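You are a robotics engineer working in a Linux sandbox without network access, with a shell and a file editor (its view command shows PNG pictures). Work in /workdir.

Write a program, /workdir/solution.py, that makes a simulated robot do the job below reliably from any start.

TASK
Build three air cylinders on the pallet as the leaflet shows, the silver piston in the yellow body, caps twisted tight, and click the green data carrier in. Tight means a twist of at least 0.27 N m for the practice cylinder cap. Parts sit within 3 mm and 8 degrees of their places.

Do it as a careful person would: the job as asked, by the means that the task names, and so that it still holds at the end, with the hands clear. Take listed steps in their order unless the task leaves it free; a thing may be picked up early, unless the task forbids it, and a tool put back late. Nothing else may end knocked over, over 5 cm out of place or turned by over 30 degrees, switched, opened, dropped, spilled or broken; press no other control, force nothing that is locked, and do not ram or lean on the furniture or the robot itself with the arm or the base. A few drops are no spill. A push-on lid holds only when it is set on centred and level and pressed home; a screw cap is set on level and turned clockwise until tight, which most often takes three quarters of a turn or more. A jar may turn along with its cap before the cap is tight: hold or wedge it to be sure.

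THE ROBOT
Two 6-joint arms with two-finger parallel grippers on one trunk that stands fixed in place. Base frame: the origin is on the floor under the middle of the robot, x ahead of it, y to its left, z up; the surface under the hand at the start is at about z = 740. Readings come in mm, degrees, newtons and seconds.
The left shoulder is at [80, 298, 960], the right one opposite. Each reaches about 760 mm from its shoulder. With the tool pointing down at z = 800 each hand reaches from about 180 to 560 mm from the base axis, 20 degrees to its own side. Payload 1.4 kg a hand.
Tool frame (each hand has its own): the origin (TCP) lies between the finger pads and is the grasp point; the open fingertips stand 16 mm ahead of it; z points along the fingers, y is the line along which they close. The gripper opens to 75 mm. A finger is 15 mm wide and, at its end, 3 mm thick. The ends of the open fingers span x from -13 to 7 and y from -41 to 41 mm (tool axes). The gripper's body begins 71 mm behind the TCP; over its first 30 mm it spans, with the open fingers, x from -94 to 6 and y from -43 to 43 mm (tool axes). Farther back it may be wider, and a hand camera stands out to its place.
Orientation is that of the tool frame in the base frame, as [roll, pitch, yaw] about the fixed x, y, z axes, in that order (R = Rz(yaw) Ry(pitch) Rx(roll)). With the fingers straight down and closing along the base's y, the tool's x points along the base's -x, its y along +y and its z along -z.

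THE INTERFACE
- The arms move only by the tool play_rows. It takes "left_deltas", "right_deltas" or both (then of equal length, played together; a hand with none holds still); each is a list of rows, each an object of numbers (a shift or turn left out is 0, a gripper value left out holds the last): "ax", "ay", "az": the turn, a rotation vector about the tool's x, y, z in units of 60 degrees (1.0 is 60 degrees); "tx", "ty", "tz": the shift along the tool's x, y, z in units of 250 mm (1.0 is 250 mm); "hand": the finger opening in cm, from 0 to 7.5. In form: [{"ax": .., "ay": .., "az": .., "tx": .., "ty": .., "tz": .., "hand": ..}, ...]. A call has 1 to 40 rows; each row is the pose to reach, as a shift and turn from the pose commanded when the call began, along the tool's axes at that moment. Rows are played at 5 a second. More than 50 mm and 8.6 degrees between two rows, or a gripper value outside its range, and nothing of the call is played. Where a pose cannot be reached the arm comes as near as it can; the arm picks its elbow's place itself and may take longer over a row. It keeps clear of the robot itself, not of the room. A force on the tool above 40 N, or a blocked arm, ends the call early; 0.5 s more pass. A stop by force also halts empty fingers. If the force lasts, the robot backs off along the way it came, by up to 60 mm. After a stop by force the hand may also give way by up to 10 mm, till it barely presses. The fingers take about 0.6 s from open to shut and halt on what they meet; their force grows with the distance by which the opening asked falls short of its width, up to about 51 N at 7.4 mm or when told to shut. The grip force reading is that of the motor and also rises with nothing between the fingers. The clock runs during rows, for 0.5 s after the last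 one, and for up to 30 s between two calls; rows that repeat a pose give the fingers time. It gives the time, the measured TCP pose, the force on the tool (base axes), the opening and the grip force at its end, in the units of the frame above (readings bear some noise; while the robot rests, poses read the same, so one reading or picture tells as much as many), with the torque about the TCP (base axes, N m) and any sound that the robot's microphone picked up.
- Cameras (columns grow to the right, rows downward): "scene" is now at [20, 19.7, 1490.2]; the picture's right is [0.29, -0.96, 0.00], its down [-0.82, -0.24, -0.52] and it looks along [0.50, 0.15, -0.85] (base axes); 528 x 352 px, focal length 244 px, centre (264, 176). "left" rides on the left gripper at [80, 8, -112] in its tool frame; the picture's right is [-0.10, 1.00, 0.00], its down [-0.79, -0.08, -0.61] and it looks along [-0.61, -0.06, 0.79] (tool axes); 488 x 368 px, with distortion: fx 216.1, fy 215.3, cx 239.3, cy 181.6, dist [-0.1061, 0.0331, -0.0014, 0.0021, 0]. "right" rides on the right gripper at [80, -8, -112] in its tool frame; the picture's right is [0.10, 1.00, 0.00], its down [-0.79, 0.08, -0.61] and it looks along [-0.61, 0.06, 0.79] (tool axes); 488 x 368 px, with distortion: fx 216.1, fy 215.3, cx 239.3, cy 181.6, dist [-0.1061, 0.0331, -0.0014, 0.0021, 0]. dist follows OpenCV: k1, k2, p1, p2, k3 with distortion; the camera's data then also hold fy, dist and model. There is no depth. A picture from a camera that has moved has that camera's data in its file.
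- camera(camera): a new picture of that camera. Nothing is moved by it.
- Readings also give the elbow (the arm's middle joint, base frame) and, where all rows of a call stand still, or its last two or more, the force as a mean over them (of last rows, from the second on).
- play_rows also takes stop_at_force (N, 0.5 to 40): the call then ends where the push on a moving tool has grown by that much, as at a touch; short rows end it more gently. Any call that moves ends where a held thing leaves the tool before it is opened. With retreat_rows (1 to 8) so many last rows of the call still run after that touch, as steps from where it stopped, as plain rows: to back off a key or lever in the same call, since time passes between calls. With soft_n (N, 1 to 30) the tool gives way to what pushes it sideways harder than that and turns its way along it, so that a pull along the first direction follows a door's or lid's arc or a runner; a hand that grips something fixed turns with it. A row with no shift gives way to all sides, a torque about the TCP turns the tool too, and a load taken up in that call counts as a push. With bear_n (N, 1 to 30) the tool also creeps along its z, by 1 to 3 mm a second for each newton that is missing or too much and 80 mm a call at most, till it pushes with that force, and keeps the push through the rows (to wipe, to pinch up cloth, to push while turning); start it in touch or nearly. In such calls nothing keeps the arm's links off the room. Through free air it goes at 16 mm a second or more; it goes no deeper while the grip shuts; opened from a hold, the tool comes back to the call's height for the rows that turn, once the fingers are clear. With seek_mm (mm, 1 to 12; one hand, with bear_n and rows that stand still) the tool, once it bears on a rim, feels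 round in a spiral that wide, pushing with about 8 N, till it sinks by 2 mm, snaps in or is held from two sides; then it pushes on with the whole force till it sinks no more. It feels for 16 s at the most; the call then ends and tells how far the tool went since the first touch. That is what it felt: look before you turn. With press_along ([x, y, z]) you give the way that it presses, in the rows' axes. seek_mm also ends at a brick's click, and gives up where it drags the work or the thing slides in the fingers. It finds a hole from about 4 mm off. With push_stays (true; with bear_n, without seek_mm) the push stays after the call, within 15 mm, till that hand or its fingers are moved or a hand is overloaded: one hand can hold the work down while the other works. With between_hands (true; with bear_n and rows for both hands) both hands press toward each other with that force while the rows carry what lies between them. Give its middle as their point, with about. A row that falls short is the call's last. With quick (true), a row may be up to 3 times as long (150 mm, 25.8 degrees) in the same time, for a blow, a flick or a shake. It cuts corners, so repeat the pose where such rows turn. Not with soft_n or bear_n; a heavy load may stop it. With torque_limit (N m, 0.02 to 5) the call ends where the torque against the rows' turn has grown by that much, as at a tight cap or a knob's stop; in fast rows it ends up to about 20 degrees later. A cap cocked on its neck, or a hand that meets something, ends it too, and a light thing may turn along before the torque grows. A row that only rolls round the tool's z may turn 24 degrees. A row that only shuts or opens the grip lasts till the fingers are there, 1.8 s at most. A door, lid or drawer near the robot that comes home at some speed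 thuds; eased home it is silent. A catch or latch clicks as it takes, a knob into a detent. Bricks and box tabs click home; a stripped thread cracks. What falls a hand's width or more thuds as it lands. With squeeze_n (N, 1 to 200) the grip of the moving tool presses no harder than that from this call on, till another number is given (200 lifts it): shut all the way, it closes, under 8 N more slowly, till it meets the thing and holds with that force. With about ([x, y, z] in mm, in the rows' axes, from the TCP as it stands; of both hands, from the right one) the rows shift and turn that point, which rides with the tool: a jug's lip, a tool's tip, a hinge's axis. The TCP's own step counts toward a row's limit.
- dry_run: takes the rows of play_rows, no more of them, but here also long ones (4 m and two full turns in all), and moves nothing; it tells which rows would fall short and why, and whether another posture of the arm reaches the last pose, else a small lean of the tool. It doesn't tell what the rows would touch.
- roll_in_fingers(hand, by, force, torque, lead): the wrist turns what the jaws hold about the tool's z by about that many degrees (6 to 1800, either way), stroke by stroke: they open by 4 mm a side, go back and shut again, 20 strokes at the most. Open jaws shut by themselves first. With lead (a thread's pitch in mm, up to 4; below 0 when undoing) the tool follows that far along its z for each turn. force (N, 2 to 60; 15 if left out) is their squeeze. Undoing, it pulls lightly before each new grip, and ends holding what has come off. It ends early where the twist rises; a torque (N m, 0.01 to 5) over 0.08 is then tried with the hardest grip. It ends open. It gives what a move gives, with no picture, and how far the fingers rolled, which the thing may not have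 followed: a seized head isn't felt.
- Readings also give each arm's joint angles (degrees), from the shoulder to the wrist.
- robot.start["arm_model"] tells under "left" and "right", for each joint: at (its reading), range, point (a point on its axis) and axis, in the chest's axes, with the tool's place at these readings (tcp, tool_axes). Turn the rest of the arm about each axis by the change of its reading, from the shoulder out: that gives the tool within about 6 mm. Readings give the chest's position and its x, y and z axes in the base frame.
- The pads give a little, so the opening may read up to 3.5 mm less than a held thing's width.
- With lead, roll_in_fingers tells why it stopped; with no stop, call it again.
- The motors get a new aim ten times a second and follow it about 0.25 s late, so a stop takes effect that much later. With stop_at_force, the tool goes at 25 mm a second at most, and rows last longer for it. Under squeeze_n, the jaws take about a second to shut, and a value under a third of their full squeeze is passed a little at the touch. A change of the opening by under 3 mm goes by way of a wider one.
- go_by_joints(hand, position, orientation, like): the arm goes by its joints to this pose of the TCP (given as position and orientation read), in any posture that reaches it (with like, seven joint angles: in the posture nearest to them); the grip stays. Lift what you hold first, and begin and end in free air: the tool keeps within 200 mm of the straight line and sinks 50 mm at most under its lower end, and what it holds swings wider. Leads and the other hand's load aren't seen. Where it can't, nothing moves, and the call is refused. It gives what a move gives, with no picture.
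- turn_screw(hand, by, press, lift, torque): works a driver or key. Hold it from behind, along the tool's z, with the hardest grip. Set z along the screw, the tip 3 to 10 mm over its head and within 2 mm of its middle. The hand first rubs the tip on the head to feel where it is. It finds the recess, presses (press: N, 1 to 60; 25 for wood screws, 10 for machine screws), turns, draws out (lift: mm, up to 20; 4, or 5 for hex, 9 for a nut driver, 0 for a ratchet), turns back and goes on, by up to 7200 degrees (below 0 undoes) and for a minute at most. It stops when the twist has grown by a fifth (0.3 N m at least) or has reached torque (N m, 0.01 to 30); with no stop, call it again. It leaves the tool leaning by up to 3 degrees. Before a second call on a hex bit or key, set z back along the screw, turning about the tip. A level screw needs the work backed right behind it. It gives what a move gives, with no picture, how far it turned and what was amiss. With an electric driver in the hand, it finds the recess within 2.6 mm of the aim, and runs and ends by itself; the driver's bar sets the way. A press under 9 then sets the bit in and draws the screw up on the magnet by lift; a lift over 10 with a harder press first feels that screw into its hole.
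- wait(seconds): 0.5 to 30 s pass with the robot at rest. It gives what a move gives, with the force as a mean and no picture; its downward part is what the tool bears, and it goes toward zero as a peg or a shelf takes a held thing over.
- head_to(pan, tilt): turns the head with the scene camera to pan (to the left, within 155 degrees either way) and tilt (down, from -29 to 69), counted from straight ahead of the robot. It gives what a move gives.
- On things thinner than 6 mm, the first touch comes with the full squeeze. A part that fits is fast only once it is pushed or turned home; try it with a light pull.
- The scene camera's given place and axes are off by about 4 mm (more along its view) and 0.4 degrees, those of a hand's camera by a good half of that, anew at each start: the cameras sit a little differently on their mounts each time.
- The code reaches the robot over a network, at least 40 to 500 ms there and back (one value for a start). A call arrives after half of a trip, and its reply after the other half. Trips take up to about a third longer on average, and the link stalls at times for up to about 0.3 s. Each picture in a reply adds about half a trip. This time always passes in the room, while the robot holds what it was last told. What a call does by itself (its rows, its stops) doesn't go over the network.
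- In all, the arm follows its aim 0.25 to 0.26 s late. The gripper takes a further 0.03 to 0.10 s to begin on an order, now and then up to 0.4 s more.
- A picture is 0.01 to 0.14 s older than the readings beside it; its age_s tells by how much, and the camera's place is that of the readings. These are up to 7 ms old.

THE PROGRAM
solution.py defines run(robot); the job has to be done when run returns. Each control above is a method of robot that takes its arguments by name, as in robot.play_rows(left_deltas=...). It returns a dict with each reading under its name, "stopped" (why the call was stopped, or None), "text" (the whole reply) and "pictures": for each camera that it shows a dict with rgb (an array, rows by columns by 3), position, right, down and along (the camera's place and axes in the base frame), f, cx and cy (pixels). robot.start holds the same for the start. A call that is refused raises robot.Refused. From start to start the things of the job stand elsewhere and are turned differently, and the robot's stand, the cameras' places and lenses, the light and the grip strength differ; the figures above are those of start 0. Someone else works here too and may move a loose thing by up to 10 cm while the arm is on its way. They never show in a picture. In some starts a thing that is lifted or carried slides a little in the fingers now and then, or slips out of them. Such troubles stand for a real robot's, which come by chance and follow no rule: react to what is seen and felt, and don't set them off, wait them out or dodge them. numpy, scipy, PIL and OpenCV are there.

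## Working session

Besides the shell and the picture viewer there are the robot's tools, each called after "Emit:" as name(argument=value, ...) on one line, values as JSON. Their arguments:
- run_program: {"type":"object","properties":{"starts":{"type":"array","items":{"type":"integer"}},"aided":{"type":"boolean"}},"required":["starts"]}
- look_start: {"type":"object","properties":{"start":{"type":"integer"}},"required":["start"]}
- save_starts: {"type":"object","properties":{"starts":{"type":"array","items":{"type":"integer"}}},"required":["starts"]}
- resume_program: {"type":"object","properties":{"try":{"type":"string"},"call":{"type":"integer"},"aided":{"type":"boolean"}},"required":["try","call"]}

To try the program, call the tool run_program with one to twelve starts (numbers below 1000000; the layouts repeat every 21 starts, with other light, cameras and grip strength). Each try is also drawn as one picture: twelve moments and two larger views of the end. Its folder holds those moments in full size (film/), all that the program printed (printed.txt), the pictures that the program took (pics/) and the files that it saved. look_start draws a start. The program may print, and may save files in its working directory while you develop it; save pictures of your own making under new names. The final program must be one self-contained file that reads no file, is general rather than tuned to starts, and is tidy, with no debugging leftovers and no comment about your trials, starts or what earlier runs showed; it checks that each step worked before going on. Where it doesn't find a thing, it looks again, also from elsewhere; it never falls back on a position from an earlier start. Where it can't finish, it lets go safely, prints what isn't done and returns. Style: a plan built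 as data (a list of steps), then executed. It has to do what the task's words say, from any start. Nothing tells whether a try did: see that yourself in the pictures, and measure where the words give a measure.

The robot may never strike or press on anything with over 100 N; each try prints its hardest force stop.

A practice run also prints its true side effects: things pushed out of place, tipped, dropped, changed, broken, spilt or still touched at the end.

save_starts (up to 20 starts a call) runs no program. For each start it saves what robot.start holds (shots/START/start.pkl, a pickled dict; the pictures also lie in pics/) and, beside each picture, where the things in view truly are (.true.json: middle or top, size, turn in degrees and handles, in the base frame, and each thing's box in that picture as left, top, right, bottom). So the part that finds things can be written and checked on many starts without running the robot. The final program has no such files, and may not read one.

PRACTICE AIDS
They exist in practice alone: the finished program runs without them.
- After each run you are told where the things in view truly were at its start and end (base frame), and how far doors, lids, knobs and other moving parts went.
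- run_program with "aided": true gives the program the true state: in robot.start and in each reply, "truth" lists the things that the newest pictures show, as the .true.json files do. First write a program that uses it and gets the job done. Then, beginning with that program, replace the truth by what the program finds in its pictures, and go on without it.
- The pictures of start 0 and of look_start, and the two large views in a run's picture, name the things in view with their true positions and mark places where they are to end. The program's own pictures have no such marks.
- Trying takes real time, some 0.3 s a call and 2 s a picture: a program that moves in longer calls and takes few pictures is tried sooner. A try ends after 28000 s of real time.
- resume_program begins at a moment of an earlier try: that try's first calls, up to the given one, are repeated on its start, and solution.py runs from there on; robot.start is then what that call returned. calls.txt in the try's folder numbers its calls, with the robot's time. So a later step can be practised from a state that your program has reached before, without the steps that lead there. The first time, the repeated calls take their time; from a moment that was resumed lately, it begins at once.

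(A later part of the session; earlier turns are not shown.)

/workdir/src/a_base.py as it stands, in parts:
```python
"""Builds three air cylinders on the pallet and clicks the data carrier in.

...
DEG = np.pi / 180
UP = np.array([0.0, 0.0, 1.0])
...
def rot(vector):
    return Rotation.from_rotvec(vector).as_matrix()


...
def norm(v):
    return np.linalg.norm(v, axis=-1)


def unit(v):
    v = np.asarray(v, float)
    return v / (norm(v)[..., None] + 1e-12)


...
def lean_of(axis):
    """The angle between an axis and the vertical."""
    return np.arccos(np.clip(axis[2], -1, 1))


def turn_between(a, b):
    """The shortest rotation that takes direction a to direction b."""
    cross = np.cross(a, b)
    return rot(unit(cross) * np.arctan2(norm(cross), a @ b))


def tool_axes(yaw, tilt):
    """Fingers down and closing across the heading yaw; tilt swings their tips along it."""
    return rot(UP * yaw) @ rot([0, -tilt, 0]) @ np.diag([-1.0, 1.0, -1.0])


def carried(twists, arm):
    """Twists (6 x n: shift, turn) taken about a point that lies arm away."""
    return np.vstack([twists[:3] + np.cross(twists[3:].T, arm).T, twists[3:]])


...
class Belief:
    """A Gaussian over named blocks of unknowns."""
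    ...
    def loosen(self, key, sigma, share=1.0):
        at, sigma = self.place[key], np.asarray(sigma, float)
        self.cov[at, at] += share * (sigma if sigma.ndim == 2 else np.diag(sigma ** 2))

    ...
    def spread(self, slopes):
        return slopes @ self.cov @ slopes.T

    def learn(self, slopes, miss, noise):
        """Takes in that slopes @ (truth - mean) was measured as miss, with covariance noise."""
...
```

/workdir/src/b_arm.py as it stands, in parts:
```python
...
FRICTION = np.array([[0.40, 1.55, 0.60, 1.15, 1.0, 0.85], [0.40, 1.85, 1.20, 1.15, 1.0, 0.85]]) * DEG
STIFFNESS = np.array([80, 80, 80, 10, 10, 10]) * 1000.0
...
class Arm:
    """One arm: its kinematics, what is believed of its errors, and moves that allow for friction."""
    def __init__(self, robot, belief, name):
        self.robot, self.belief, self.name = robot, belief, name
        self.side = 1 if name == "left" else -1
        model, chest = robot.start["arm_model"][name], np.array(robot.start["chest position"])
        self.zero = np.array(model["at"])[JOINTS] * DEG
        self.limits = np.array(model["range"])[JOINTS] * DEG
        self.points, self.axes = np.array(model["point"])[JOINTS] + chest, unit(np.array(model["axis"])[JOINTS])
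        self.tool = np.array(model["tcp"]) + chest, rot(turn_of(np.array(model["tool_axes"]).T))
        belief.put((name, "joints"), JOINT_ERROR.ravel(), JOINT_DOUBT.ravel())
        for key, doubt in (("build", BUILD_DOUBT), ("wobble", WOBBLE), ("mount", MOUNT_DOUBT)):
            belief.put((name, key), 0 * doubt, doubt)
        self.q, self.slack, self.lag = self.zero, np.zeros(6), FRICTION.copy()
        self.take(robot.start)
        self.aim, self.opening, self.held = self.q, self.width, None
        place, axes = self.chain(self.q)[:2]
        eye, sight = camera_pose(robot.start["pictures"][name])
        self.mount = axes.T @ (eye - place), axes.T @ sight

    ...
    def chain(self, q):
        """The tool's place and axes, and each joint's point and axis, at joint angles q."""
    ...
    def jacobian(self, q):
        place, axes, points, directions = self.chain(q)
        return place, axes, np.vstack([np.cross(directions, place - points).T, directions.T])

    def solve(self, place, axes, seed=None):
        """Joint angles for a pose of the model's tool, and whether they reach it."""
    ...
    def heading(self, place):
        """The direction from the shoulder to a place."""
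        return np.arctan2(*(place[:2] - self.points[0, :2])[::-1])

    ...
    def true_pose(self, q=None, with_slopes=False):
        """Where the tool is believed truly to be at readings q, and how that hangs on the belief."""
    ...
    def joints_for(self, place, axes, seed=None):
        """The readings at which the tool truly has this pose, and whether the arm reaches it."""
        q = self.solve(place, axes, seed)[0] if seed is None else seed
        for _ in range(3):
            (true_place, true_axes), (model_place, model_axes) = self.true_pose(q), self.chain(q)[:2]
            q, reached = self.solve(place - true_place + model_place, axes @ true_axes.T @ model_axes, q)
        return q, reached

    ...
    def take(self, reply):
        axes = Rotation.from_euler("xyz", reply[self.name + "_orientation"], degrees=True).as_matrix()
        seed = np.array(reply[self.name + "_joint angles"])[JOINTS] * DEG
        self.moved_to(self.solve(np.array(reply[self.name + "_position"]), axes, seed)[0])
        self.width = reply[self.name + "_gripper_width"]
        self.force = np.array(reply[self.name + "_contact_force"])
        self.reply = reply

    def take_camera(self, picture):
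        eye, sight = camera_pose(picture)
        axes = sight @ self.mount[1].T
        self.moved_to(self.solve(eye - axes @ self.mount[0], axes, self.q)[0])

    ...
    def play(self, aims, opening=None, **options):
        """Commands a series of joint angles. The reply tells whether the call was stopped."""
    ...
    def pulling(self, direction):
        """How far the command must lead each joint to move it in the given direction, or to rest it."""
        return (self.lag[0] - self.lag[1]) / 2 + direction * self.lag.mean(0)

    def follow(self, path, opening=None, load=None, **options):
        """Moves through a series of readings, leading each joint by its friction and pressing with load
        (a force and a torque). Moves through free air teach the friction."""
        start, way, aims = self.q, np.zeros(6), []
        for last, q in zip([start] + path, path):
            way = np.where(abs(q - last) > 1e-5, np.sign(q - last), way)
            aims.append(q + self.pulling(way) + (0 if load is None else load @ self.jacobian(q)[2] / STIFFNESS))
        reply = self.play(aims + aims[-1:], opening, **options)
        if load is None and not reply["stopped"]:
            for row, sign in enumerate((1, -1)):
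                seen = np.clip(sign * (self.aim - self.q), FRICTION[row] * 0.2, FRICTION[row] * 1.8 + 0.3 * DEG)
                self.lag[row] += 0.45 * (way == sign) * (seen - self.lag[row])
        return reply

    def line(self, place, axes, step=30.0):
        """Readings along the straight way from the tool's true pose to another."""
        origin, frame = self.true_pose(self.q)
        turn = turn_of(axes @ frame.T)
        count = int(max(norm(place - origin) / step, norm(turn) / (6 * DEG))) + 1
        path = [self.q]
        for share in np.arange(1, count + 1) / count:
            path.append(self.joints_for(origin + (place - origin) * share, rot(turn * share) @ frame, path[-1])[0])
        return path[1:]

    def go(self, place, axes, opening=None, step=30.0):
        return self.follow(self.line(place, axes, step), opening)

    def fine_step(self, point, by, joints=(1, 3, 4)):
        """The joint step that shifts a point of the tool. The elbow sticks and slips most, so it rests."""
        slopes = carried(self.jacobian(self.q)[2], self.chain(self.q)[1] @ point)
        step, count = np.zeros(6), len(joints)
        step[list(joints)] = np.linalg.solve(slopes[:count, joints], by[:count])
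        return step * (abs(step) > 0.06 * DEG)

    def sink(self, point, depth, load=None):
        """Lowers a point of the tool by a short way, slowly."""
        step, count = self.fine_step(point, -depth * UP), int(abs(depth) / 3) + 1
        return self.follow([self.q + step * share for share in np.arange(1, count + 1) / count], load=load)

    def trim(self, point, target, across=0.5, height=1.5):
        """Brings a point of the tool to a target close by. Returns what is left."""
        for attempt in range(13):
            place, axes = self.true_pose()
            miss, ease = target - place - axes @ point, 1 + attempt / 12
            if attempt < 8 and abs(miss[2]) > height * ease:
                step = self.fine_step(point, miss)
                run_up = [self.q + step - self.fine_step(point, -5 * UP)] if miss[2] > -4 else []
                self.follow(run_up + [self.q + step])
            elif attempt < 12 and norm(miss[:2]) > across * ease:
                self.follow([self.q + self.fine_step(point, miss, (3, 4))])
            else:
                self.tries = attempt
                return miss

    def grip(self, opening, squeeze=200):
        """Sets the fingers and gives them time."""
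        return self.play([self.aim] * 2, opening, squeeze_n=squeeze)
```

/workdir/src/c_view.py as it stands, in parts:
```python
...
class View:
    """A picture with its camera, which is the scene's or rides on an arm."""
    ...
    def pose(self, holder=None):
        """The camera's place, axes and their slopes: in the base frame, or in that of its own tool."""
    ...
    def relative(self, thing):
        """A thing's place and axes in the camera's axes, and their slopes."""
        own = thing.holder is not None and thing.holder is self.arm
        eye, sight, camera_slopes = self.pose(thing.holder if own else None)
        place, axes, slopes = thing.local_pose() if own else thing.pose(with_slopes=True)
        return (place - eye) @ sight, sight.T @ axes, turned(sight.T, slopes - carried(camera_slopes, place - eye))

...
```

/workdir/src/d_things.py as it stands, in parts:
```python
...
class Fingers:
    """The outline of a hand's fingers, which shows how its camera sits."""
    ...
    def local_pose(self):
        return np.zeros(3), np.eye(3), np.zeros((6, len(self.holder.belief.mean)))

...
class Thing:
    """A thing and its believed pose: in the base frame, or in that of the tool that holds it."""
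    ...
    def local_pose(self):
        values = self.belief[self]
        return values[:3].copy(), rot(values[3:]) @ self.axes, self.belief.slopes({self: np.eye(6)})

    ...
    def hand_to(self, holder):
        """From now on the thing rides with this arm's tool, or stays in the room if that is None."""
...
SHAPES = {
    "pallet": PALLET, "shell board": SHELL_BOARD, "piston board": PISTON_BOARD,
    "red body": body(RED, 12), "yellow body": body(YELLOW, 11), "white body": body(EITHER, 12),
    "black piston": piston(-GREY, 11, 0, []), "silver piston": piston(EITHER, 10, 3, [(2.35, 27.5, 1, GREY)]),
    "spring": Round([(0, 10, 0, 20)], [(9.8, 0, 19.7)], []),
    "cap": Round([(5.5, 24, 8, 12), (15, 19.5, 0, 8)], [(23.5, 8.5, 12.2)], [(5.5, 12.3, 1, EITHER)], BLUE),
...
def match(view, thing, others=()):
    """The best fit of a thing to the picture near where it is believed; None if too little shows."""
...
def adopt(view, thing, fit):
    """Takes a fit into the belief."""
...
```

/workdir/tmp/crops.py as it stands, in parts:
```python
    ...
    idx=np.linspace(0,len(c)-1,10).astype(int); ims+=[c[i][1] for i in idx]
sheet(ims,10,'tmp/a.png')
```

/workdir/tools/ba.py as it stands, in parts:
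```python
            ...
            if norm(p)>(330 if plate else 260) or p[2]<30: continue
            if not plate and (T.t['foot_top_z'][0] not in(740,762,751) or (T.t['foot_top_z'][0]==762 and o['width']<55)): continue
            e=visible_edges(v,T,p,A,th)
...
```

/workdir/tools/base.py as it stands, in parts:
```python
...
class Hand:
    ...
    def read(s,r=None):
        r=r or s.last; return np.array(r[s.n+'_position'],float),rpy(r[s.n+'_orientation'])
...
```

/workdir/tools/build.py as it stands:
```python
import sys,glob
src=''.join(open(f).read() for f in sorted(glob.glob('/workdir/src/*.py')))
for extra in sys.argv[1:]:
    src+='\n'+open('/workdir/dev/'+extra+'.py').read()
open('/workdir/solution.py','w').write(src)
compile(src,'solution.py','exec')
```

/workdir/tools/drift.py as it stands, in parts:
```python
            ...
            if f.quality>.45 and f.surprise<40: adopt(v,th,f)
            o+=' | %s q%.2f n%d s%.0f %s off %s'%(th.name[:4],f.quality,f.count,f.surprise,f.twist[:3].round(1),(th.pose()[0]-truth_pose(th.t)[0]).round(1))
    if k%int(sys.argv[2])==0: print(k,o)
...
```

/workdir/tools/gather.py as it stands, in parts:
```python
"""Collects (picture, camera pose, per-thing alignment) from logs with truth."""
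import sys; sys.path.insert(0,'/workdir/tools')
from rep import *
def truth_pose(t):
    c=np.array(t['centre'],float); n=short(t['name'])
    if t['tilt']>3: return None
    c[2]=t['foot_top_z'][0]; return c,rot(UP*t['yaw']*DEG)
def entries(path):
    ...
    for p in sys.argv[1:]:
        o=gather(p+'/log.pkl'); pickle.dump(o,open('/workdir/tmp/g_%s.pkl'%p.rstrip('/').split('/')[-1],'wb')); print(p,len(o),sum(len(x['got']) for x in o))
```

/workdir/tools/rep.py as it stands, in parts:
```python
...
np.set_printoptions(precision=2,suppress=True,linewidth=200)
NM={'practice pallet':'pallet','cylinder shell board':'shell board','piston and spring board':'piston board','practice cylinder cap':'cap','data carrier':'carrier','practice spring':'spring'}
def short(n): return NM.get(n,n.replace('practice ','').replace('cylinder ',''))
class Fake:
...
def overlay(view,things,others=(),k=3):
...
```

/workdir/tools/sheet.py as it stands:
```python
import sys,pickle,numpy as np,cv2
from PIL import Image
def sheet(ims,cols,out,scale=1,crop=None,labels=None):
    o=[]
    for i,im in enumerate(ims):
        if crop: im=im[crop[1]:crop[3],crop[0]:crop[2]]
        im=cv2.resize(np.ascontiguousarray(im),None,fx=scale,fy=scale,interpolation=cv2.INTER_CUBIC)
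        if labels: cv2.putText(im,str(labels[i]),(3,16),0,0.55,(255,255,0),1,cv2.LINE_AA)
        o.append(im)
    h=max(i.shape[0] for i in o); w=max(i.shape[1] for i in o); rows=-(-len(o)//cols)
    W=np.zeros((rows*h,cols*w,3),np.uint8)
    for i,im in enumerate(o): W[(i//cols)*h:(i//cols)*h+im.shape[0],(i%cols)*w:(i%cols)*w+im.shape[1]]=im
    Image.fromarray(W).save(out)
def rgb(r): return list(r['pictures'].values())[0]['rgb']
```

```bash
cd /workdir && python - <<'E'
s=open('src/b_arm.py').read()
old=s[s.index('    def follow(self'):s.index('    def line(self')]
new='''    def follow(self, path, opening=None, load=None, extra=0.0, **options):
        """Moves through a series of readings, leading each joint by its friction (and by extra) and pressing
        with load, a force and a torque. Moves through free air teach the friction."""
        turning, way, aims = self.q, np.zeros(6), []
        for last, q in zip([self.q] + path, path):
            before, way = way, np.where(abs(q - last) > 1e-5, np.sign(q - last), way)
            turning = np.where(way == before, turning, last)
            bearing = 0 if load is None else load @ self.jacobian(q)[2] / STIFFNESS
            aims.append(q + self.pulling(way) + way * extra + bearing)
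        reply = self.play(aims + aims[-1:], opening, **options)
        if load is None and not reply["stopped"]:
            moved = way * (self.q - turning) > 0.1 * DEG
            for row, sign in enumerate((1, -1)):
                seen = np.clip(sign * (self.aim - self.q), FRICTION[row] * 0.3, FRICTION[row] * 1.7 + 0.2 * DEG)
                self.lag[row] += 0.25 * (moved & (way == sign)) * (seen - self.lag[row])
        return reply

'''
s=s.replace(old,new)
old=s[s.index('    def trim(self'):s.index('    def grip(self')]
new='''    def trim(self, point, target, across=0.5, height=1.5):
        """Brings a point of the tool to a target close by. Returns what is left."""
        extra = np.zeros(6)
        for attempt in range(16):
            place, axes = self.true_pose()
            miss, ease = target - place - axes @ point, 1 + attempt / 15
            if attempt < 10 and abs(miss[2]) > height * ease:
                step = self.fine_step(point, miss)
            elif attempt < 15 and norm(miss[:2]) > across * ease:
                step = self.fine_step(point, miss, (3, 4))
            else:
                self.tries = attempt
                return miss
            before = self.q
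            self.follow([self.q + step], extra=extra)
            extra = (extra + 0.15 * DEG) * (step != 0) * (abs(self.q - before) < 0.05 * DEG)

    def jump(self, q):
        """Goes by the joints, which also makes the command known."""
        place, axes = self.chain(q)[:2]
        self.aim = q
        self.take(self.robot.go_by_joints(hand=self.name, position=place.tolist(),
                                          orientation=Rotation.from_matrix(axes).as_euler("xyz", degrees=True).tolist()))

'''
s=s.replace(old,new)
open('src/b_arm.py','w').write(s)
E
cat > dev/aid.py <<'E'
NM={'practice pallet':'pallet','cylinder shell board':'shell board','piston and spring board':'piston board','practice cylinder cap':'cap','data carrier':'carrier','practice spring':'spring'}
def short(n): return NM.get(n,n.replace('practice ','').replace('cylinder ',''))
def said(r): return [l for l in r['text'].split('\n') if l and not any(l.startswith(p) for p in('time','left','right','chest','head'))]
class W:
    def __init__(s,robot):
        s.robot=robot; s.B=B=Belief(); s.arms={h:Arm(robot,B,h) for h in('left','right')}; B.put('scene',np.zeros(6),np.r_[4,4,4,[.4*DEG]*3])
        for h,a in s.arms.items():
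            v=View(robot.start['pictures'][h],B,a); v.hidden*=0; F=Fingers(a); f=match(v,F); adopt(v,F,f)
            a.jump(a.solve(np.array([230,a.side*480,960.]),tool_axes(a.side*40*DEG,0))[0])
        robot.head_to(pan=8,tilt=60); r=robot.camera(camera='scene'); s.things=[]; s.truth=r['truth']
        for t in r['truth']:
            n=short(t['name'])
            if n in SHAPES:
                th=Thing(B,n,SHAPES[n]); th.t=t; c=np.array(t['centre'])
                if t['tilt']: ax=rot(UP*t['yaw']*DEG)@rot([np.pi/2,0,0]); c=c-ax[:,2]*10
                else: ax=rot(UP*t['yaw']*DEG); c[2]=t['foot_top_z'][0]
                th.put(c,ax,[.4,.4,.05,0,0,.4*DEG*isinstance(th.shape,Plate)]); s.things.append(th)
    def get(s,n,k=0): return [t for t in s.things if t.name==n][k]
    def look(s,a,parts=(),tag=None):
        r=s.robot.camera(camera=a.name); v=View(r['pictures'][a.name],s.B,a); o=''; s.truth=r['truth']
        for th in s.things:
            if th.holder is None and hasattr(th,'t'):
                c=[t for t in s.truth if short(t['name'])==th.name]
                if len(c)==1 and th.name in('pallet','red body','white body','yellow body','carrier','silver piston') and norm((c[0]['centre']-th.pose()[0])[:2])>15:
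                    print('MOVED',th.name); t=c[0]; th.put(np.r_[t['centre'][:2],t['foot_top_z'][0]],rot(UP*t['yaw']*DEG),[.4,.4,.05,0,0,.4*DEG*isinstance(th.shape,Plate)])
        for th in [t for t in s.things if isinstance(t.shape,Plate)]+list(parts):
            if norm(v.relative(th)[0])>380: continue
            f=match(v,th,s.things)
            if f and f.count>(70 if isinstance(th.shape,Plate) else 12):
                o+=' %s q%.2f n%d s%.0f %s'%(th.name[:6],f.quality,f.count,f.surprise,f.twist[:3].round(1))
                if f.quality>.4 and f.surprise<25: adopt(v,th,f)
        if tag: print('look',tag,o)
        return v
    def tilt_for(s,a,p,yawoff=0,bend=55):
        for t in range(0,55,3):
            q,ok=a.joints_for(p,tool_axes(a.heading(p)+yawoff,t*DEG))
            if ok and q[2]>bend*DEG: return t*DEG
    def travel(s,a,p,ax,opening=None,z=880):
        o,f=a.true_pose(a.q); path=[]
        if o[2]<z-20: a.go(np.r_[o[:2]-unit(o[:2]-a.points[0,:2])*10,z],f)
        a.follow([a.joints_for(np.r_[p[:2]-unit(p[:2]-a.points[0,:2])*25,z],ax)[0]],opening); a.go(p,ax)
    def true(s,th):
        p=th.pose()[0]+th.pose()[1][:,2]*th.shape.top/2
        c=[t for t in s.truth if short(t['name'])==th.name]
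        return min(c,key=lambda t:norm(t['centre']-p)) if c else None
    def tr(s,th):
        p=th.pose()[0]+th.pose()[1][:,2]*th.shape.top/2; t=s.true(th)
        return 'unseen' if t is None else '%s est-true %s tilt %s est %.1f z %s yaw %s'%(th.name,(p-t['centre']).round(1),t['tilt'],lean_of(th.pose()[1][:,2])/DEG,t['foot_top_z'],t['yaw'])
    def pick(s,a,th,tipz,tilt,opening,squeeze=30,yawoff=0,lift=True,near=False):
        c=th.pose()[0]; ax=tool_axes(a.heading(c)+yawoff,tilt); tip=np.array([0,0,17.])
        at=lambda up:th.pose()[0]+UP*(tipz+up)+ax[:,2]*[1,1,0]*4; pose=lambda up:(at(up)-ax@tip,ax)
        if not near: s.travel(a,*pose(th.shape.top-tipz+30),opening=75); s.look(a,[th])
        a.go(*pose(th.shape.top-tipz+9),opening=opening); s.look(a,[th])
        a.trim(tip,at(th.shape.top-tipz+7),1.2,3); a.sink(tip,(a.true_pose()[0]+a.true_pose()[1]@tip-at(0))[2]); s.look(a,[th],'at'); m=a.trim(tip,at(0),.7,.8); print('trim',m,a.tries)
        r=a.grip(0,squeeze); th.hand_to(a); print('grip',a.width,r[a.name+'_gripper_force'],th.local_pose()[0])
        p,A,sl=th.local_pose(); mid=p+A[:,2]*(tipz+4)
        s.B.loosen(th,[.5,2,.3,2*DEG,1*DEG,0]); H=np.vstack([carried(sl,mid-p)[1],np.cross(A[:,2],[0,1,0])@sl[3:]])
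        s.B.learn(H,np.array([-mid[1],-A[1,2]]),np.diag([.2,.5*DEG])**2)
        if lift: o,f=a.true_pose(a.q); a.go(o+UP*40,f,step=10); s.look(a,[th],'held'); print(s.tr(th),th.local_pose()[0])
    def over(s,a,th,target,yaw):
        p,A,_=th.local_pose(); f=tool_axes(yaw,0); f=turn_between(f@A[:,2],UP)@f
        return target-f@p,f
    def state(s,a,tag,th,base): print(tag,'foot',(th.pose()[0]-base).round(1),'F',a.force,'w',a.width,a.reply['stopped'],said(a.reply))
    def above(s,a,th,base,rim,extra=(),yawoff=0,off=np.zeros(3)):
        yaw=a.heading(base())+yawoff
        s.travel(a,*s.over(a,th,base()+UP*(rim+30),yaw)); s.look(a,[th]+list(extra))
        a.go(*s.over(a,th,base()+UP*(rim+8),yaw),step=10); s.look(a,[th]+list(extra),'over')
        for k in range(2):
            m=a.trim(th.local_pose()[0],base()+UP*(rim+3.5)+off); s.look(a,[th]+list(extra)); print('trim',m,a.tries,'now',(th.pose()[0]-base()).round(1))
    def put(s,a,th,base,rim,depth,rel,extra=(),off=np.zeros(3)):
        s.above(a,th,base,rim,extra,off=off); foot=th.local_pose()[0]
        a.sink(foot,th.pose()[0][2]-base()[2]-rim+depth,np.r_[0,0,-2,0,0,0]); s.state(a,'down',th,base())
        a.follow([a.q]); a.grip(rel); th.hand_to(None); th.put(base(),np.eye(3),[1,1,1,0,0,0]); o,f=a.true_pose(a.q); a.go(o+UP*35,f,step=10); a.grip(75); s.look(a,[th],'after'); print(s.tr(th))
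E
cat > dev/e10.py <<'E'
def run(robot):
    w=W(robot); a=w.arms['left']; pal=w.get('pallet')
    def seat(x,y,z): p,A=pal.pose(); return p+A@[x,y,z]
    x=min((-76,76),key=lambda x:norm(seat(x,14,0)[:2]-(60,300)))
    wb=w.get('white body'); base=lambda:seat(x,14,22)
    t=max(w.tilt_for(a,base()+UP*50),w.tilt_for(a,wb.pose()[0]+UP*50)); print('tilt',t/DEG,base())
    w.pick(a,wb,14,t,68); w.put(a,wb,base,4,5,62)
    base=lambda:wb.pose()[0]
    cap=min([x for x in w.things if x.name=='cap'],key=lambda x:x.pose()[0][1])
    t2=max(t,w.tilt_for(a,cap.pose()[0]+UP*50)); w.pick(a,cap,5,t2,62,squeeze=30)
    w.put(a,cap,lambda:base()+UP*23,7,4,62,[wb]); th=cap; del cap.t
    def twist(by,press,n):
        c=th.pose()[0]+UP*10; o,f=a.true_pose(a.q); q=a.q
        a.follow([a.q]*3,load=np.r_[0,0,-press,0,0,0]); print('press',press,a.force,a.reply['stopped'])
        for k in range(1,n+1):
            path=[]
            for j in (1,2,3):
                R=rot(-UP*by*(k-1+j/3)*DEG); q0=q; q,ok=a.joints_for(c+R@(o-c),R@f,q)
                way=np.sign(q-q0)*(abs(q-q0)>.02*DEG); load=a.jacobian(q)[2].T@np.r_[0,0,-press,0,0,0]/STIFFNESS; path.append(q+a.pulling(way)+load)
            r=a.play(path+path[-1:]); rr=robot.camera(camera='left'); w.truth=rr['truth']
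            print(k*by,ok,'dq',((q-a.q)/DEG).round(1),'F',a.force,'Mz',r['left_moment'][2],[(t['name'][-4:],t['yaw'],t['foot_top_z'][1],t['tilt']) for t in w.truth if norm(np.array(t['centre'])[:2]-c[:2])<9],r['stopped'],said(r))
            if r['stopped']: break
    for press in (10,20,28,28,28):
        w.pick(a,cap,8.7,t,62,squeeze=200,yawoff=45*DEG,lift=False,near=True)
        twist(22,press,4)
        a.follow([a.q]); a.grip(60); th.hand_to(None); th.put(base()+UP*23,np.eye(3),[1,1,1,0,0,0]); o,f=a.true_pose(a.q); a.go(o+UP*18,f,step=10)
E
python tools/build.py aid e10 log
```

```text
(no output)
```

Emit:
run_program(starts=[0], aided=true)

```text
start 0: the program ran to its end; ended at 278 s after 191 calls; force stops 0; side effects: none; picture: runs/017_start0/film.png
truly, at the start (base frame, mm): practice pallet middle [490.0, 135.0, 754.0], turned -90.0 degrees; red practice cylinder body middle [558.0, 531.0, 755.0], turned -24.0 degrees; black practice piston middle [477.0, -264.0, 754.0], turned -2.0 degrees; practice spring middle [374.0, 209.0, 750.0], turned -38.0 degrees; yellow practice cylinder body middle [393.0, 520.0, 755.0], turned -164.0 degrees; silver practice piston middle [608.0, 6.0, 754.0], turned -43.0 degrees; practice spring middle [584.0, 194.0, 750.0], turned 44.0 degrees; white practice cylinder body middle [389.0, 378.0, 755.0], turned 120.0 degrees; black practice piston middle [402.0, -17.0, 754.0], turned 133.0 degrees; practice spring middle [361.0, -37.0, 750.0], turned 171.0 degrees; practice cylinder cap middle [552.0, 461.0, 768.0], turned -90.0 degrees; practice cylinder cap middle [552.0, 385.0, 768.0], turned -90.0 degrees; practice cylinder cap middle [552.0, 309.0, 768.0], turned -90.0 degrees;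 data carrier middle [361.0, 157.0, 750.0], turned 161.0 degrees; cylinder shell board middle [510.0, 385.0, 753.0], turned -90.0 degrees; piston and spring board middle [519.0, -116.0, 747.0], turned -88.0 degrees
truly, at the end (base frame, mm): practice pallet middle [490.0, 135.0, 754.0], turned -90.0 degrees; black practice piston middle [477.0, -264.0, 754.0], turned -2.0 degrees; practice spring middle [374.0, 209.0, 750.0], turned -38.0 degrees; yellow practice cylinder body middle [393.0, 520.0, 755.0], turned -164.0 degrees; practice spring middle [584.0, 194.0, 750.0], turned 44.0 degrees; white practice cylinder body middle [503.0, 209.0, 777.0], turned -161.0 degrees; black practice piston middle [402.0, -17.0, 754.0], turned 133.0 degrees; practice spring middle [361.0, -37.0, 750.0], turned 171.0 degrees; practice cylinder cap middle [503.0, 209.0, 791.0], turned -84.0 degrees; data carrier middle [361.0, 157.0, 750.0], turned 161.0 degrees; cylinder shell board middle [510.0, 385.0, 753.0], turned -90.0 degrees; air cylinder leaflet middle [760.0, 204.0, 873.0], turned -86.0 degrees; piston and spring board middle [519.0, -116.0, 747.0], turned -88.0 degrees
 0.13 [] None []
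44 True dq [ 0.  -1.4  0.2 -0.   0.9 -1.2] F [-4.2  0.9 17.8] Mz 0.17 [] None []
66 True dq [-0.1 -1.6  0.6 -0.3  1.  -1.5] F [-7.3  1.8 17.3] Mz 0.19 [] None []
88 True dq [-0.1 -0.3 -1.4  1.   1.3 -1. ] F [ 2.4 -1.4 14.9] Mz 0.16 [] None []
look at  pallet q0.79 n122 s3 [ 0.4 -0.1  0.7] shell  q0.84 n165 s6 [-0.  -0.9 -0.1] cap q0.92 n68 s0 [-0.  -0.   0.1]
trim [ 0.04 -0.22 -0.45] 4
grip 46.4 50.7 [ 1.08  0.18 26.07]
press 28 [ 1.8  0.8 23.8] None
22 True dq [ 0.2 -1.3  0.2 -0.1  0.7 -2.3] F [-2.7  1.4 26.4] Mz 0.3 [('body', 74.0, 792.0, 0), (' cap', 155.0, 797.0, 0)] None []
44 True dq [ 0.2 -1.4  0.4 -0.4  0.8 -2.4] F [-4.2  0.6 27.1] Mz 0.35 [('body', 54.0, 792.0, 0), (' cap', 133.0, 797.0, 0)] None []
66 True dq [ 0.2 -0.3 -1.3  1.   0.9 -2.1] F [ 6.6 -1.7 22. ] Mz 0.31 [('body', 32.0, 792.0, 0), (' cap', 111.0, 797.0, 0)] None []
88 True dq [ 0.1 -0.1 -1.7  1.5  0.9 -2.2] F [ 5.5 -1.7 21.2] Mz 0.33 [('body', 10.0, 792.0, 0), (' cap', 89.0, 797.0, 0)] None []
look at  pallet q0.80 n121 s1 [ 0.  -0.   0.3] shell  q0.84 n167 s5 [-0.3 -0.7  0.3] cap q0.91 n68 s0 [-0.  -0.1 -0. ]
trim [ 0.02 -0.73 -0.93] 3
grip 46.2 51.1 [ 1.   -0.46 26.59]
press 28 [ 1.2 -0.6 22.9] None
22 True dq [ 0.3 -1.  -0.3  0.4  0.8 -2.5] F [-3.  -0.1 25.7] Mz 0.32 [('body', -10.0, 792.0, 0), (' cap', 69.0, 797.0, 0)] None []
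44 True dq [ 0.2 -1.2  0.2  0.3  0.8 -2.5] F [-3.7  0.5 26.1] Mz 0.37 [('body', -31.0, 792.0, 0), (' cap', 47.0, 797.0, 0)] None []
66 True dq [ 0.2 -0.3 -1.   1.5  1.  -2.2] F [ 0.6  0.  21.4] Mz 0.31 [('body', -53.0, 792.0, 0), (' cap', 25.0, 797.0, 0)] None []
88 True dq [ 0.3 -0.5 -0.9  1.3  1.3 -2.2] F [ 4.5 -0.2 21.5] Mz 0.32 [('body', -75.0, 792.0, 0), (' cap', 3.0, 797.0, 0)] None []
look at  pallet q0.80 n122 s2 [-0.1  0.1  0.6] shell  q0.82 n167 s5 [-0.1 -0.8  0.1] cap q0.90 n68 s0 [-0.2 -0.1  0. ]
trim [-0.88 -0.1  -0.  ] 4
grip 46.6 51.1 [ 1.51  0.37 25.72]
press 28 [ 3.5 -1.1 22.8] None
22 True dq [ 0.2 -1.5  0.6 -0.4  0.4 -2.3] F [-2.6  0.4 26.3] Mz 0.35 [('body', -95.0, 792.0, 0), (' cap', -17.0, 797.0, 0)] None []
44 True dq [ 0.2 -1.7  0.8 -0.4  0.4 -2.5] F [-2.5 -0.9 27.7] Mz 0.39 [('body', -116.0, 792.0, 0), (' cap', -39.0, 797.0, 0)] None []
66 True dq [ 0.1 -0.1 -1.4  1.8  0.6 -2.3] F [ 3.2 -1.6 21.5] Mz 0.35 [('body', -138.0, 792.0, 0), (' cap', -62.0, 797.0, 0)] None []
88 True dq [ 0.2 -0.1 -1.6  1.9  0.9 -2.2] F [ 5.1 -1.6 22.2] Mz 0.37 [('body', -160.0, 792.0, 0), (' cap', -83.0, 797.0, 0)] None []
calls 192 cpu 9
```

```bash
cd /workdir && head -c 5200 runs/017_start0/printed.txt
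```

```text
tilt 3.0 [504. 211. 762.]
look at  pallet q0.88 n99 s1 [ 0.2  1.1 -0.1] white  q0.25 n162 s4 [ 1.6 -0.6 -1.3]
trim [ 0.37  0.39 -0.8 ] 1
grip 46.8 29.8 [ 0.32  0.02 31.7 ]
look held  pallet q0.93 n142 s1 [0.6 0.8 0.4] shell  q0.77 n74 s67 [ 7.4 -3.5 -6.2] white  q0.87 n131 s8 [-0.8 -4.  -4. ]
white body est-true [-2.5  8.   1.4] tilt 0 est 0.2 z [779.0, 809.0] yaw 120.0 [ 5.88 -0.01 31.07]
look over  pallet q0.76 n195 s22 [-0.7  3.4 -0.2] white  q0.85 n132 s0 [-0.  -0.  -0.2]
trim [-0.34 -0.46 -0.6 ] 4 now [1.  0.1 9. ]
trim [ 0.44 -0.09 -1.67] 4 now [-0.1  0.3  9.9]
down foot [ 2.6 -0.   5.6] F [-2.2 -0.2  6.5] w 46.6 None []
look after  pallet q0.78 n197 s2 [ 0.3  0.2 -0.7] shell  q0.83 n78 s8 [ 1.1  0.5 -1.3] white  q0.89 n162 s6 [-0.9 -1.3 -2. ]
white body est-true [-0.   1.1  0.4] tilt 0 est 0.0 z [762.0, 792.0] yaw 97.0
look at  cap q0.90 n68 s4 [ 1.1 -0.5 -0.6]
trim [ 0.17 -0.04  0.76] 6
grip 46.8 29.1 [ 1.06 -0.45 20.9 ]
look held  pallet q0.68 n72 s2 [-0.8  0.6  0.9] shell  q0.82 n86 s16 [ 1.8  0.7 -0.2] cap q0.83 n52 s2 [-0.1 -0.9 -0.2]
cap est-true [0.6 1.3 0.7] tilt 1 est 0.6 z [794.0, 807.0] yaw -90.0 [ 1.32 -0.01 21.03]
look over  pallet q0.74 n233 s1 [ 0.3 -0.6  0.2] shell  q0.85 n77 s1 [-0.3  0.  -0.1] cap q0.88 n52 s0 [-0. -0.  0.] white  q0.77 n81 s2 [ 0.  -0.3 -0.4]
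trim [0.48 0.34 1.08] 3 now [-0.5 -0.3  9.1]
trim [-0.31 -0.11  1.07] 4 now [0.3 0.4 9.2]
down foot [ 1.7 -0.1  2.7] F [-0.5  0.   3.4] w 46.8 None []
look after  pallet q0.74 n229 s2 [0.4 1.  0.5] shell  q0.85 n88 s1 [-0.1  0.2 -0.3] cap q0.92 n68 s0 [ 0.2  0.5 -0.2]
cap est-true [-1.4  1.1  1.2] tilt 0 est 0.0 z [785.0, 797.0] yaw -102.0
look at  pallet q0.80 n118 s6 [0.1 1.  0.8] shell  q0.83 n166 s5 [-0.2 -0.8 -0. ] cap q0.89 n68 s1 [-0.3  0.  -0.2]
trim [-0.39 -0.05 -0.75] 3
grip 46.4 50.8 [ 1.13  0.13 26.37]
press 10 [-2.9  1.4  7.4] None
22 True dq [-0.  -0.7  0.4 -0.2  0.1 -0.8] F [-8.2  1.3  9.3] Mz 0.15 [('body', 97.0, 792.0, 0), (' cap', -123.0, 797.0, 0)] None []
44 True dq [ 0.1  0.1 -0.6  0.8  0.3 -0.9] F [10.6 -2.4  7. ] Mz 0.16 [('body', 96.0, 792.0, 0), (' cap', -145.0, 797.0, 0)] None []
66 True dq [-0.1  0.1 -0.6  0.9  0.1 -1.1] F [ 7.6 -2.1  7.9] Mz 0.18 [('body', 95.0, 792.0, 0), (' cap', -167.0, 797.0, 0)] None []
88 True dq [-0.1  0.1 -0.7  1.1  0.4 -1.2] F [ 9.3 -2.1  7.7] Mz 0.22 [('body', 78.0, 792.0, 0), (' cap', 171.0, 797.0, 0)] None []
look at  pallet q0.77 n122 s17 [-0.9  2.9 -0.7] shell  q0.82 n166 s2 [-0.  -0.5 -0.3] cap q0.90 n68 s1 [-0.1  0.3 -0.6]
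trim [-0.01 -0.88 -0.61] 5
grip 0.0 39.1 [ 4.68 15.48 31.38]
press 20 [-1.2  0.  15.4] None
22 True dq [ 0.1 -1.8  0.8 -0.5  0.7 -1.2] F [-6.1  1.2 16.8] Mz 0.13 [] None []
44 True dq [ 0.  -1.4  0.2 -0.   0.9 -1.2] F [-4.2  0.9 17.8] Mz 0.17 [] None []
66 True dq [-0.1 -1.6  0.6 -0.3  1.  -1.5] F [-7.3  1.8 17.3] Mz 0.19 [] None []
88 True dq [-0.1 -0.3 -1.4  1.   1.3 -1. ] F [ 2.4 -1.4 14.9] Mz 0.16 [] None []
look at  pallet q0.79 n122 s3 [ 0.4 -0.1  0.7] shell  q0.84 n165 s6 [-0.  -0.9 -0.1] cap q0.92 n68 s0 [-0.  -0.   0.1]
trim [ 0.04 -0.22 -0.45] 4
grip 46.4 50.7 [ 1.08  0.18 26.07]
press 28 [ 1.8  0.8 23.8] None
22 True dq [ 0.2 -1.3  0.2 -0.1  0.7 -2.3] F [-2.7  1.4 26.4] Mz 0.3 [('body', 74.0, 792.0, 0), (' cap', 155.0, 797.0, 0)] None []
44 True dq [ 0.2 -1.4  0.4 -0.4  0.8 -2.4] F [-4.2  0.6 27.1] Mz 0.35 [('body', 54.0, 792.0, 0), (' cap', 133.0, 797.0, 0)] None []
66 True dq [ 0.2 -0.3 -1.3  1.   0.9 -2.1] F [ 6.6 -1.7 22. ] Mz 0.31 [('body', 32.0, 792.0, 0), (' cap', 111.0, 797.0, 0)] None []
88 True dq [ 0.1 -0.1 -1.7  1.5  0.9 -2.2] F [ 5.5 -1.7 21.2] Mz 0.33 [('body', 10.0, 792.0, 0), (' cap', 89.0, 797.0, 0)] None []
look at  pallet q0.80 n121 s1 [ 0.  -0.   0.3] shell  q0.84 n167 s5 [-0.3 -0.7  0.3] cap q0.91 n68 s0 [-0.  -0.1 -0. ]
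trim [ 0.02 -0.73 -0.93] 3
grip 46.2 51.1 [ 1.   -0.46 26.59]
press 28 [ 1.2 -0.6 22.9] None
22 True dq [ 0.3 -1.  -0.3  0.4  0.8 -2.5] F [-3.  -0.1 25.7] Mz 0.32 [('body', -10.0, 792.0, 0), (' cap', 69.0, 797.0, 0)] None []
44 True dq [ 0.2 -1.2  0.2  0.3  0.8 -2.5] F [-3.7  0.5 26.1] Mz 0.37 [('body', -31.0, 792.0, 0), (' cap', 47.0, 797.0, 0)] None []
66 True dq [ 0.2 -0.3 -1.   1.5  1.  -2.2] F [ 0.6  0.  21.4] Mz 0.31 [('body', -53.0, 792.0, 0), (' cap', 25.0, 797.0, 0)] None []
88 True dq [ 0.3 -0.5 -0.9  1.3  1.3 -2.2] F [ 4.5 -0.2 21.5] Mz 0.32 [('body', -75.0, 792.0, 0), (' cap', 3.0, 797.0, 0)] None []
look at  pallet q0.80 n122 s2 [-0.1  0.1  0.6] shell  q0.82 n167 s5 [-0.1 -0.8  0.1] cap q0.90 n68 s0 [-0.2 -0.1  0. ]
trim [-0.88 -0.1  -0.  ] 4
grip 46.6 51.1 [ 1.51  0.37 25.72]
press 28 [ 3.5 -1.1 22.8] None
22 True dq [ 0.2 -1.5  0.6 -0.4  0.4 -2.3] F [-2.6  0.4 26.3] Mz 0.35 [('body', -95.0, 792.0, 0), (' cap', -17.0, 797.0, 0)] None []
44 True dq [ 0.2 -1.7  0.8 -0.4  0.4 -2.5] F [-2.5 -0.9 27.7] Mz 0.39 [('body', -116.0, 792.0, 0), (' cap', -39.0, 797.0, 0)] None []
66 True dq [ 0.1 -0.1 -1.4  1.8  0.6 -2.3] F [ 3.2 -1.6 21.5] Mz 0.35 [('body', -138.0, 792.0, 0), (' cap', -62.0, 797.0, 0)] None []
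88 True dq [ 0.2 -0.1 -1.6  1.9  0.9 -2.2] F [ 5.1 -1.6 22.2] Mz 0.37 [('body', -160.0, 792.0, 0), (' cap', -83.0, 797.0, 0)] None []
calls 192 cpu 9
```

```bash
cd /workdir && cat > tmp/dbg.py <<'E'
import sys; sys.path.insert(0,'/workdir/tools')
from rep import *
from gather import entries,truth_pose
E=entries(sys.argv[1]+'/log.pkl'); st=next(E)[1]; B=Belief(); rb=Fake(st); arms={h:Arm(rb,B,h) for h in('left','right')}
for h,a in arms.items():
    v=View(st['pictures'][h],B,a); v.hidden*=0; F=Fingers(a); adopt(v,F,match(v,F))
things=None; k=0; ims=[]
for e in E:
    if e[0]=='j': a=arms[e[1]]; a.aim=e[2]; a.take(e[3]); continue
    if things is None:
        things=[]
        for t in e[3]:
            n=short(t['name'])
            if n in SHAPES and truth_pose(t):
                th=Thing(B,n,SHAPES[n]); th.put(*truth_pose(t),[.4,.4,.05,0,0,.4*DEG*isinstance(th.shape,Plate)]); th.t=t; things.append(th)
    if e[1]=='scene': continue
    a=arms[e[1]]; a.take_camera(e[2]); v=View(e[2],B,a); o=''; k+=1
    for th in [t for t in things if isinstance(t.shape,Plate)]+[t for t in things if t.name=='white body']:
        p,A,sl=v.relative(th)
        if norm(p)>380: continue
        f=match(v,th,things)
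        if f and f.count>50:
            o+=' | %s q%.2f n%d s%.0f %s sd %s'%(th.name[:4],f.quality,f.count,f.surprise,f.twist[:3].round(1),np.sqrt(np.diag(B.spread(sl))[:3]).round(1))
            if f.quality>.45 and f.surprise<25: adopt(v,th,f)
    print(k,o); ims.append(overlay(v,things,things,2)[::-1,::-1])
    if k==4: break
sheet([ims[0],ims[3]],1,'tmp/a.png')
E
python tmp/dbg.py runs/017_start0
```

```text
1  | pall q0.93 n161 s4 [-0.   2.7 11.9] sd [15.3 23.2 14.2] | shel q0.81 n78 s38 [ 6.9 -3.2 -6.7] sd [1.3 1.8 2.5] | whit q0.87 n162 s64 [ 6.6 -3.2 -6.4] sd [1.2 1.8 2.7]
2  | pall q0.92 n123 s1 [-0.4  0.1 -0.3] sd [1.2 1.2 1.2] | shel q0.80 n62 s54 [ 6.9 -3.5 -5.6] sd [1.1 1.6 1.9] | whit q0.29 n162 s3 [-0.4  1.7  3.1] sd [1.  1.6 2.1]
3  | pall q0.88 n100 s3 [-0.9 -0.3 -1.1] sd [1.  1.1 1.1] | whit q0.25 n162 s2 [-0.2  1.9  2. ] sd [1.  1.6 1.8]
4  | pall q0.93 n142 s0 [ 0.1  0.3 -0.2] sd [1.  1.3 1.1] | shel q0.66 n95 s63 [ 7.3 -3.4 -6.2] sd [1.  1.5 1.6] | whit q0.20 n160 s1 [0.8 0.6 0.6] sd [1.  1.5 1.7]
```

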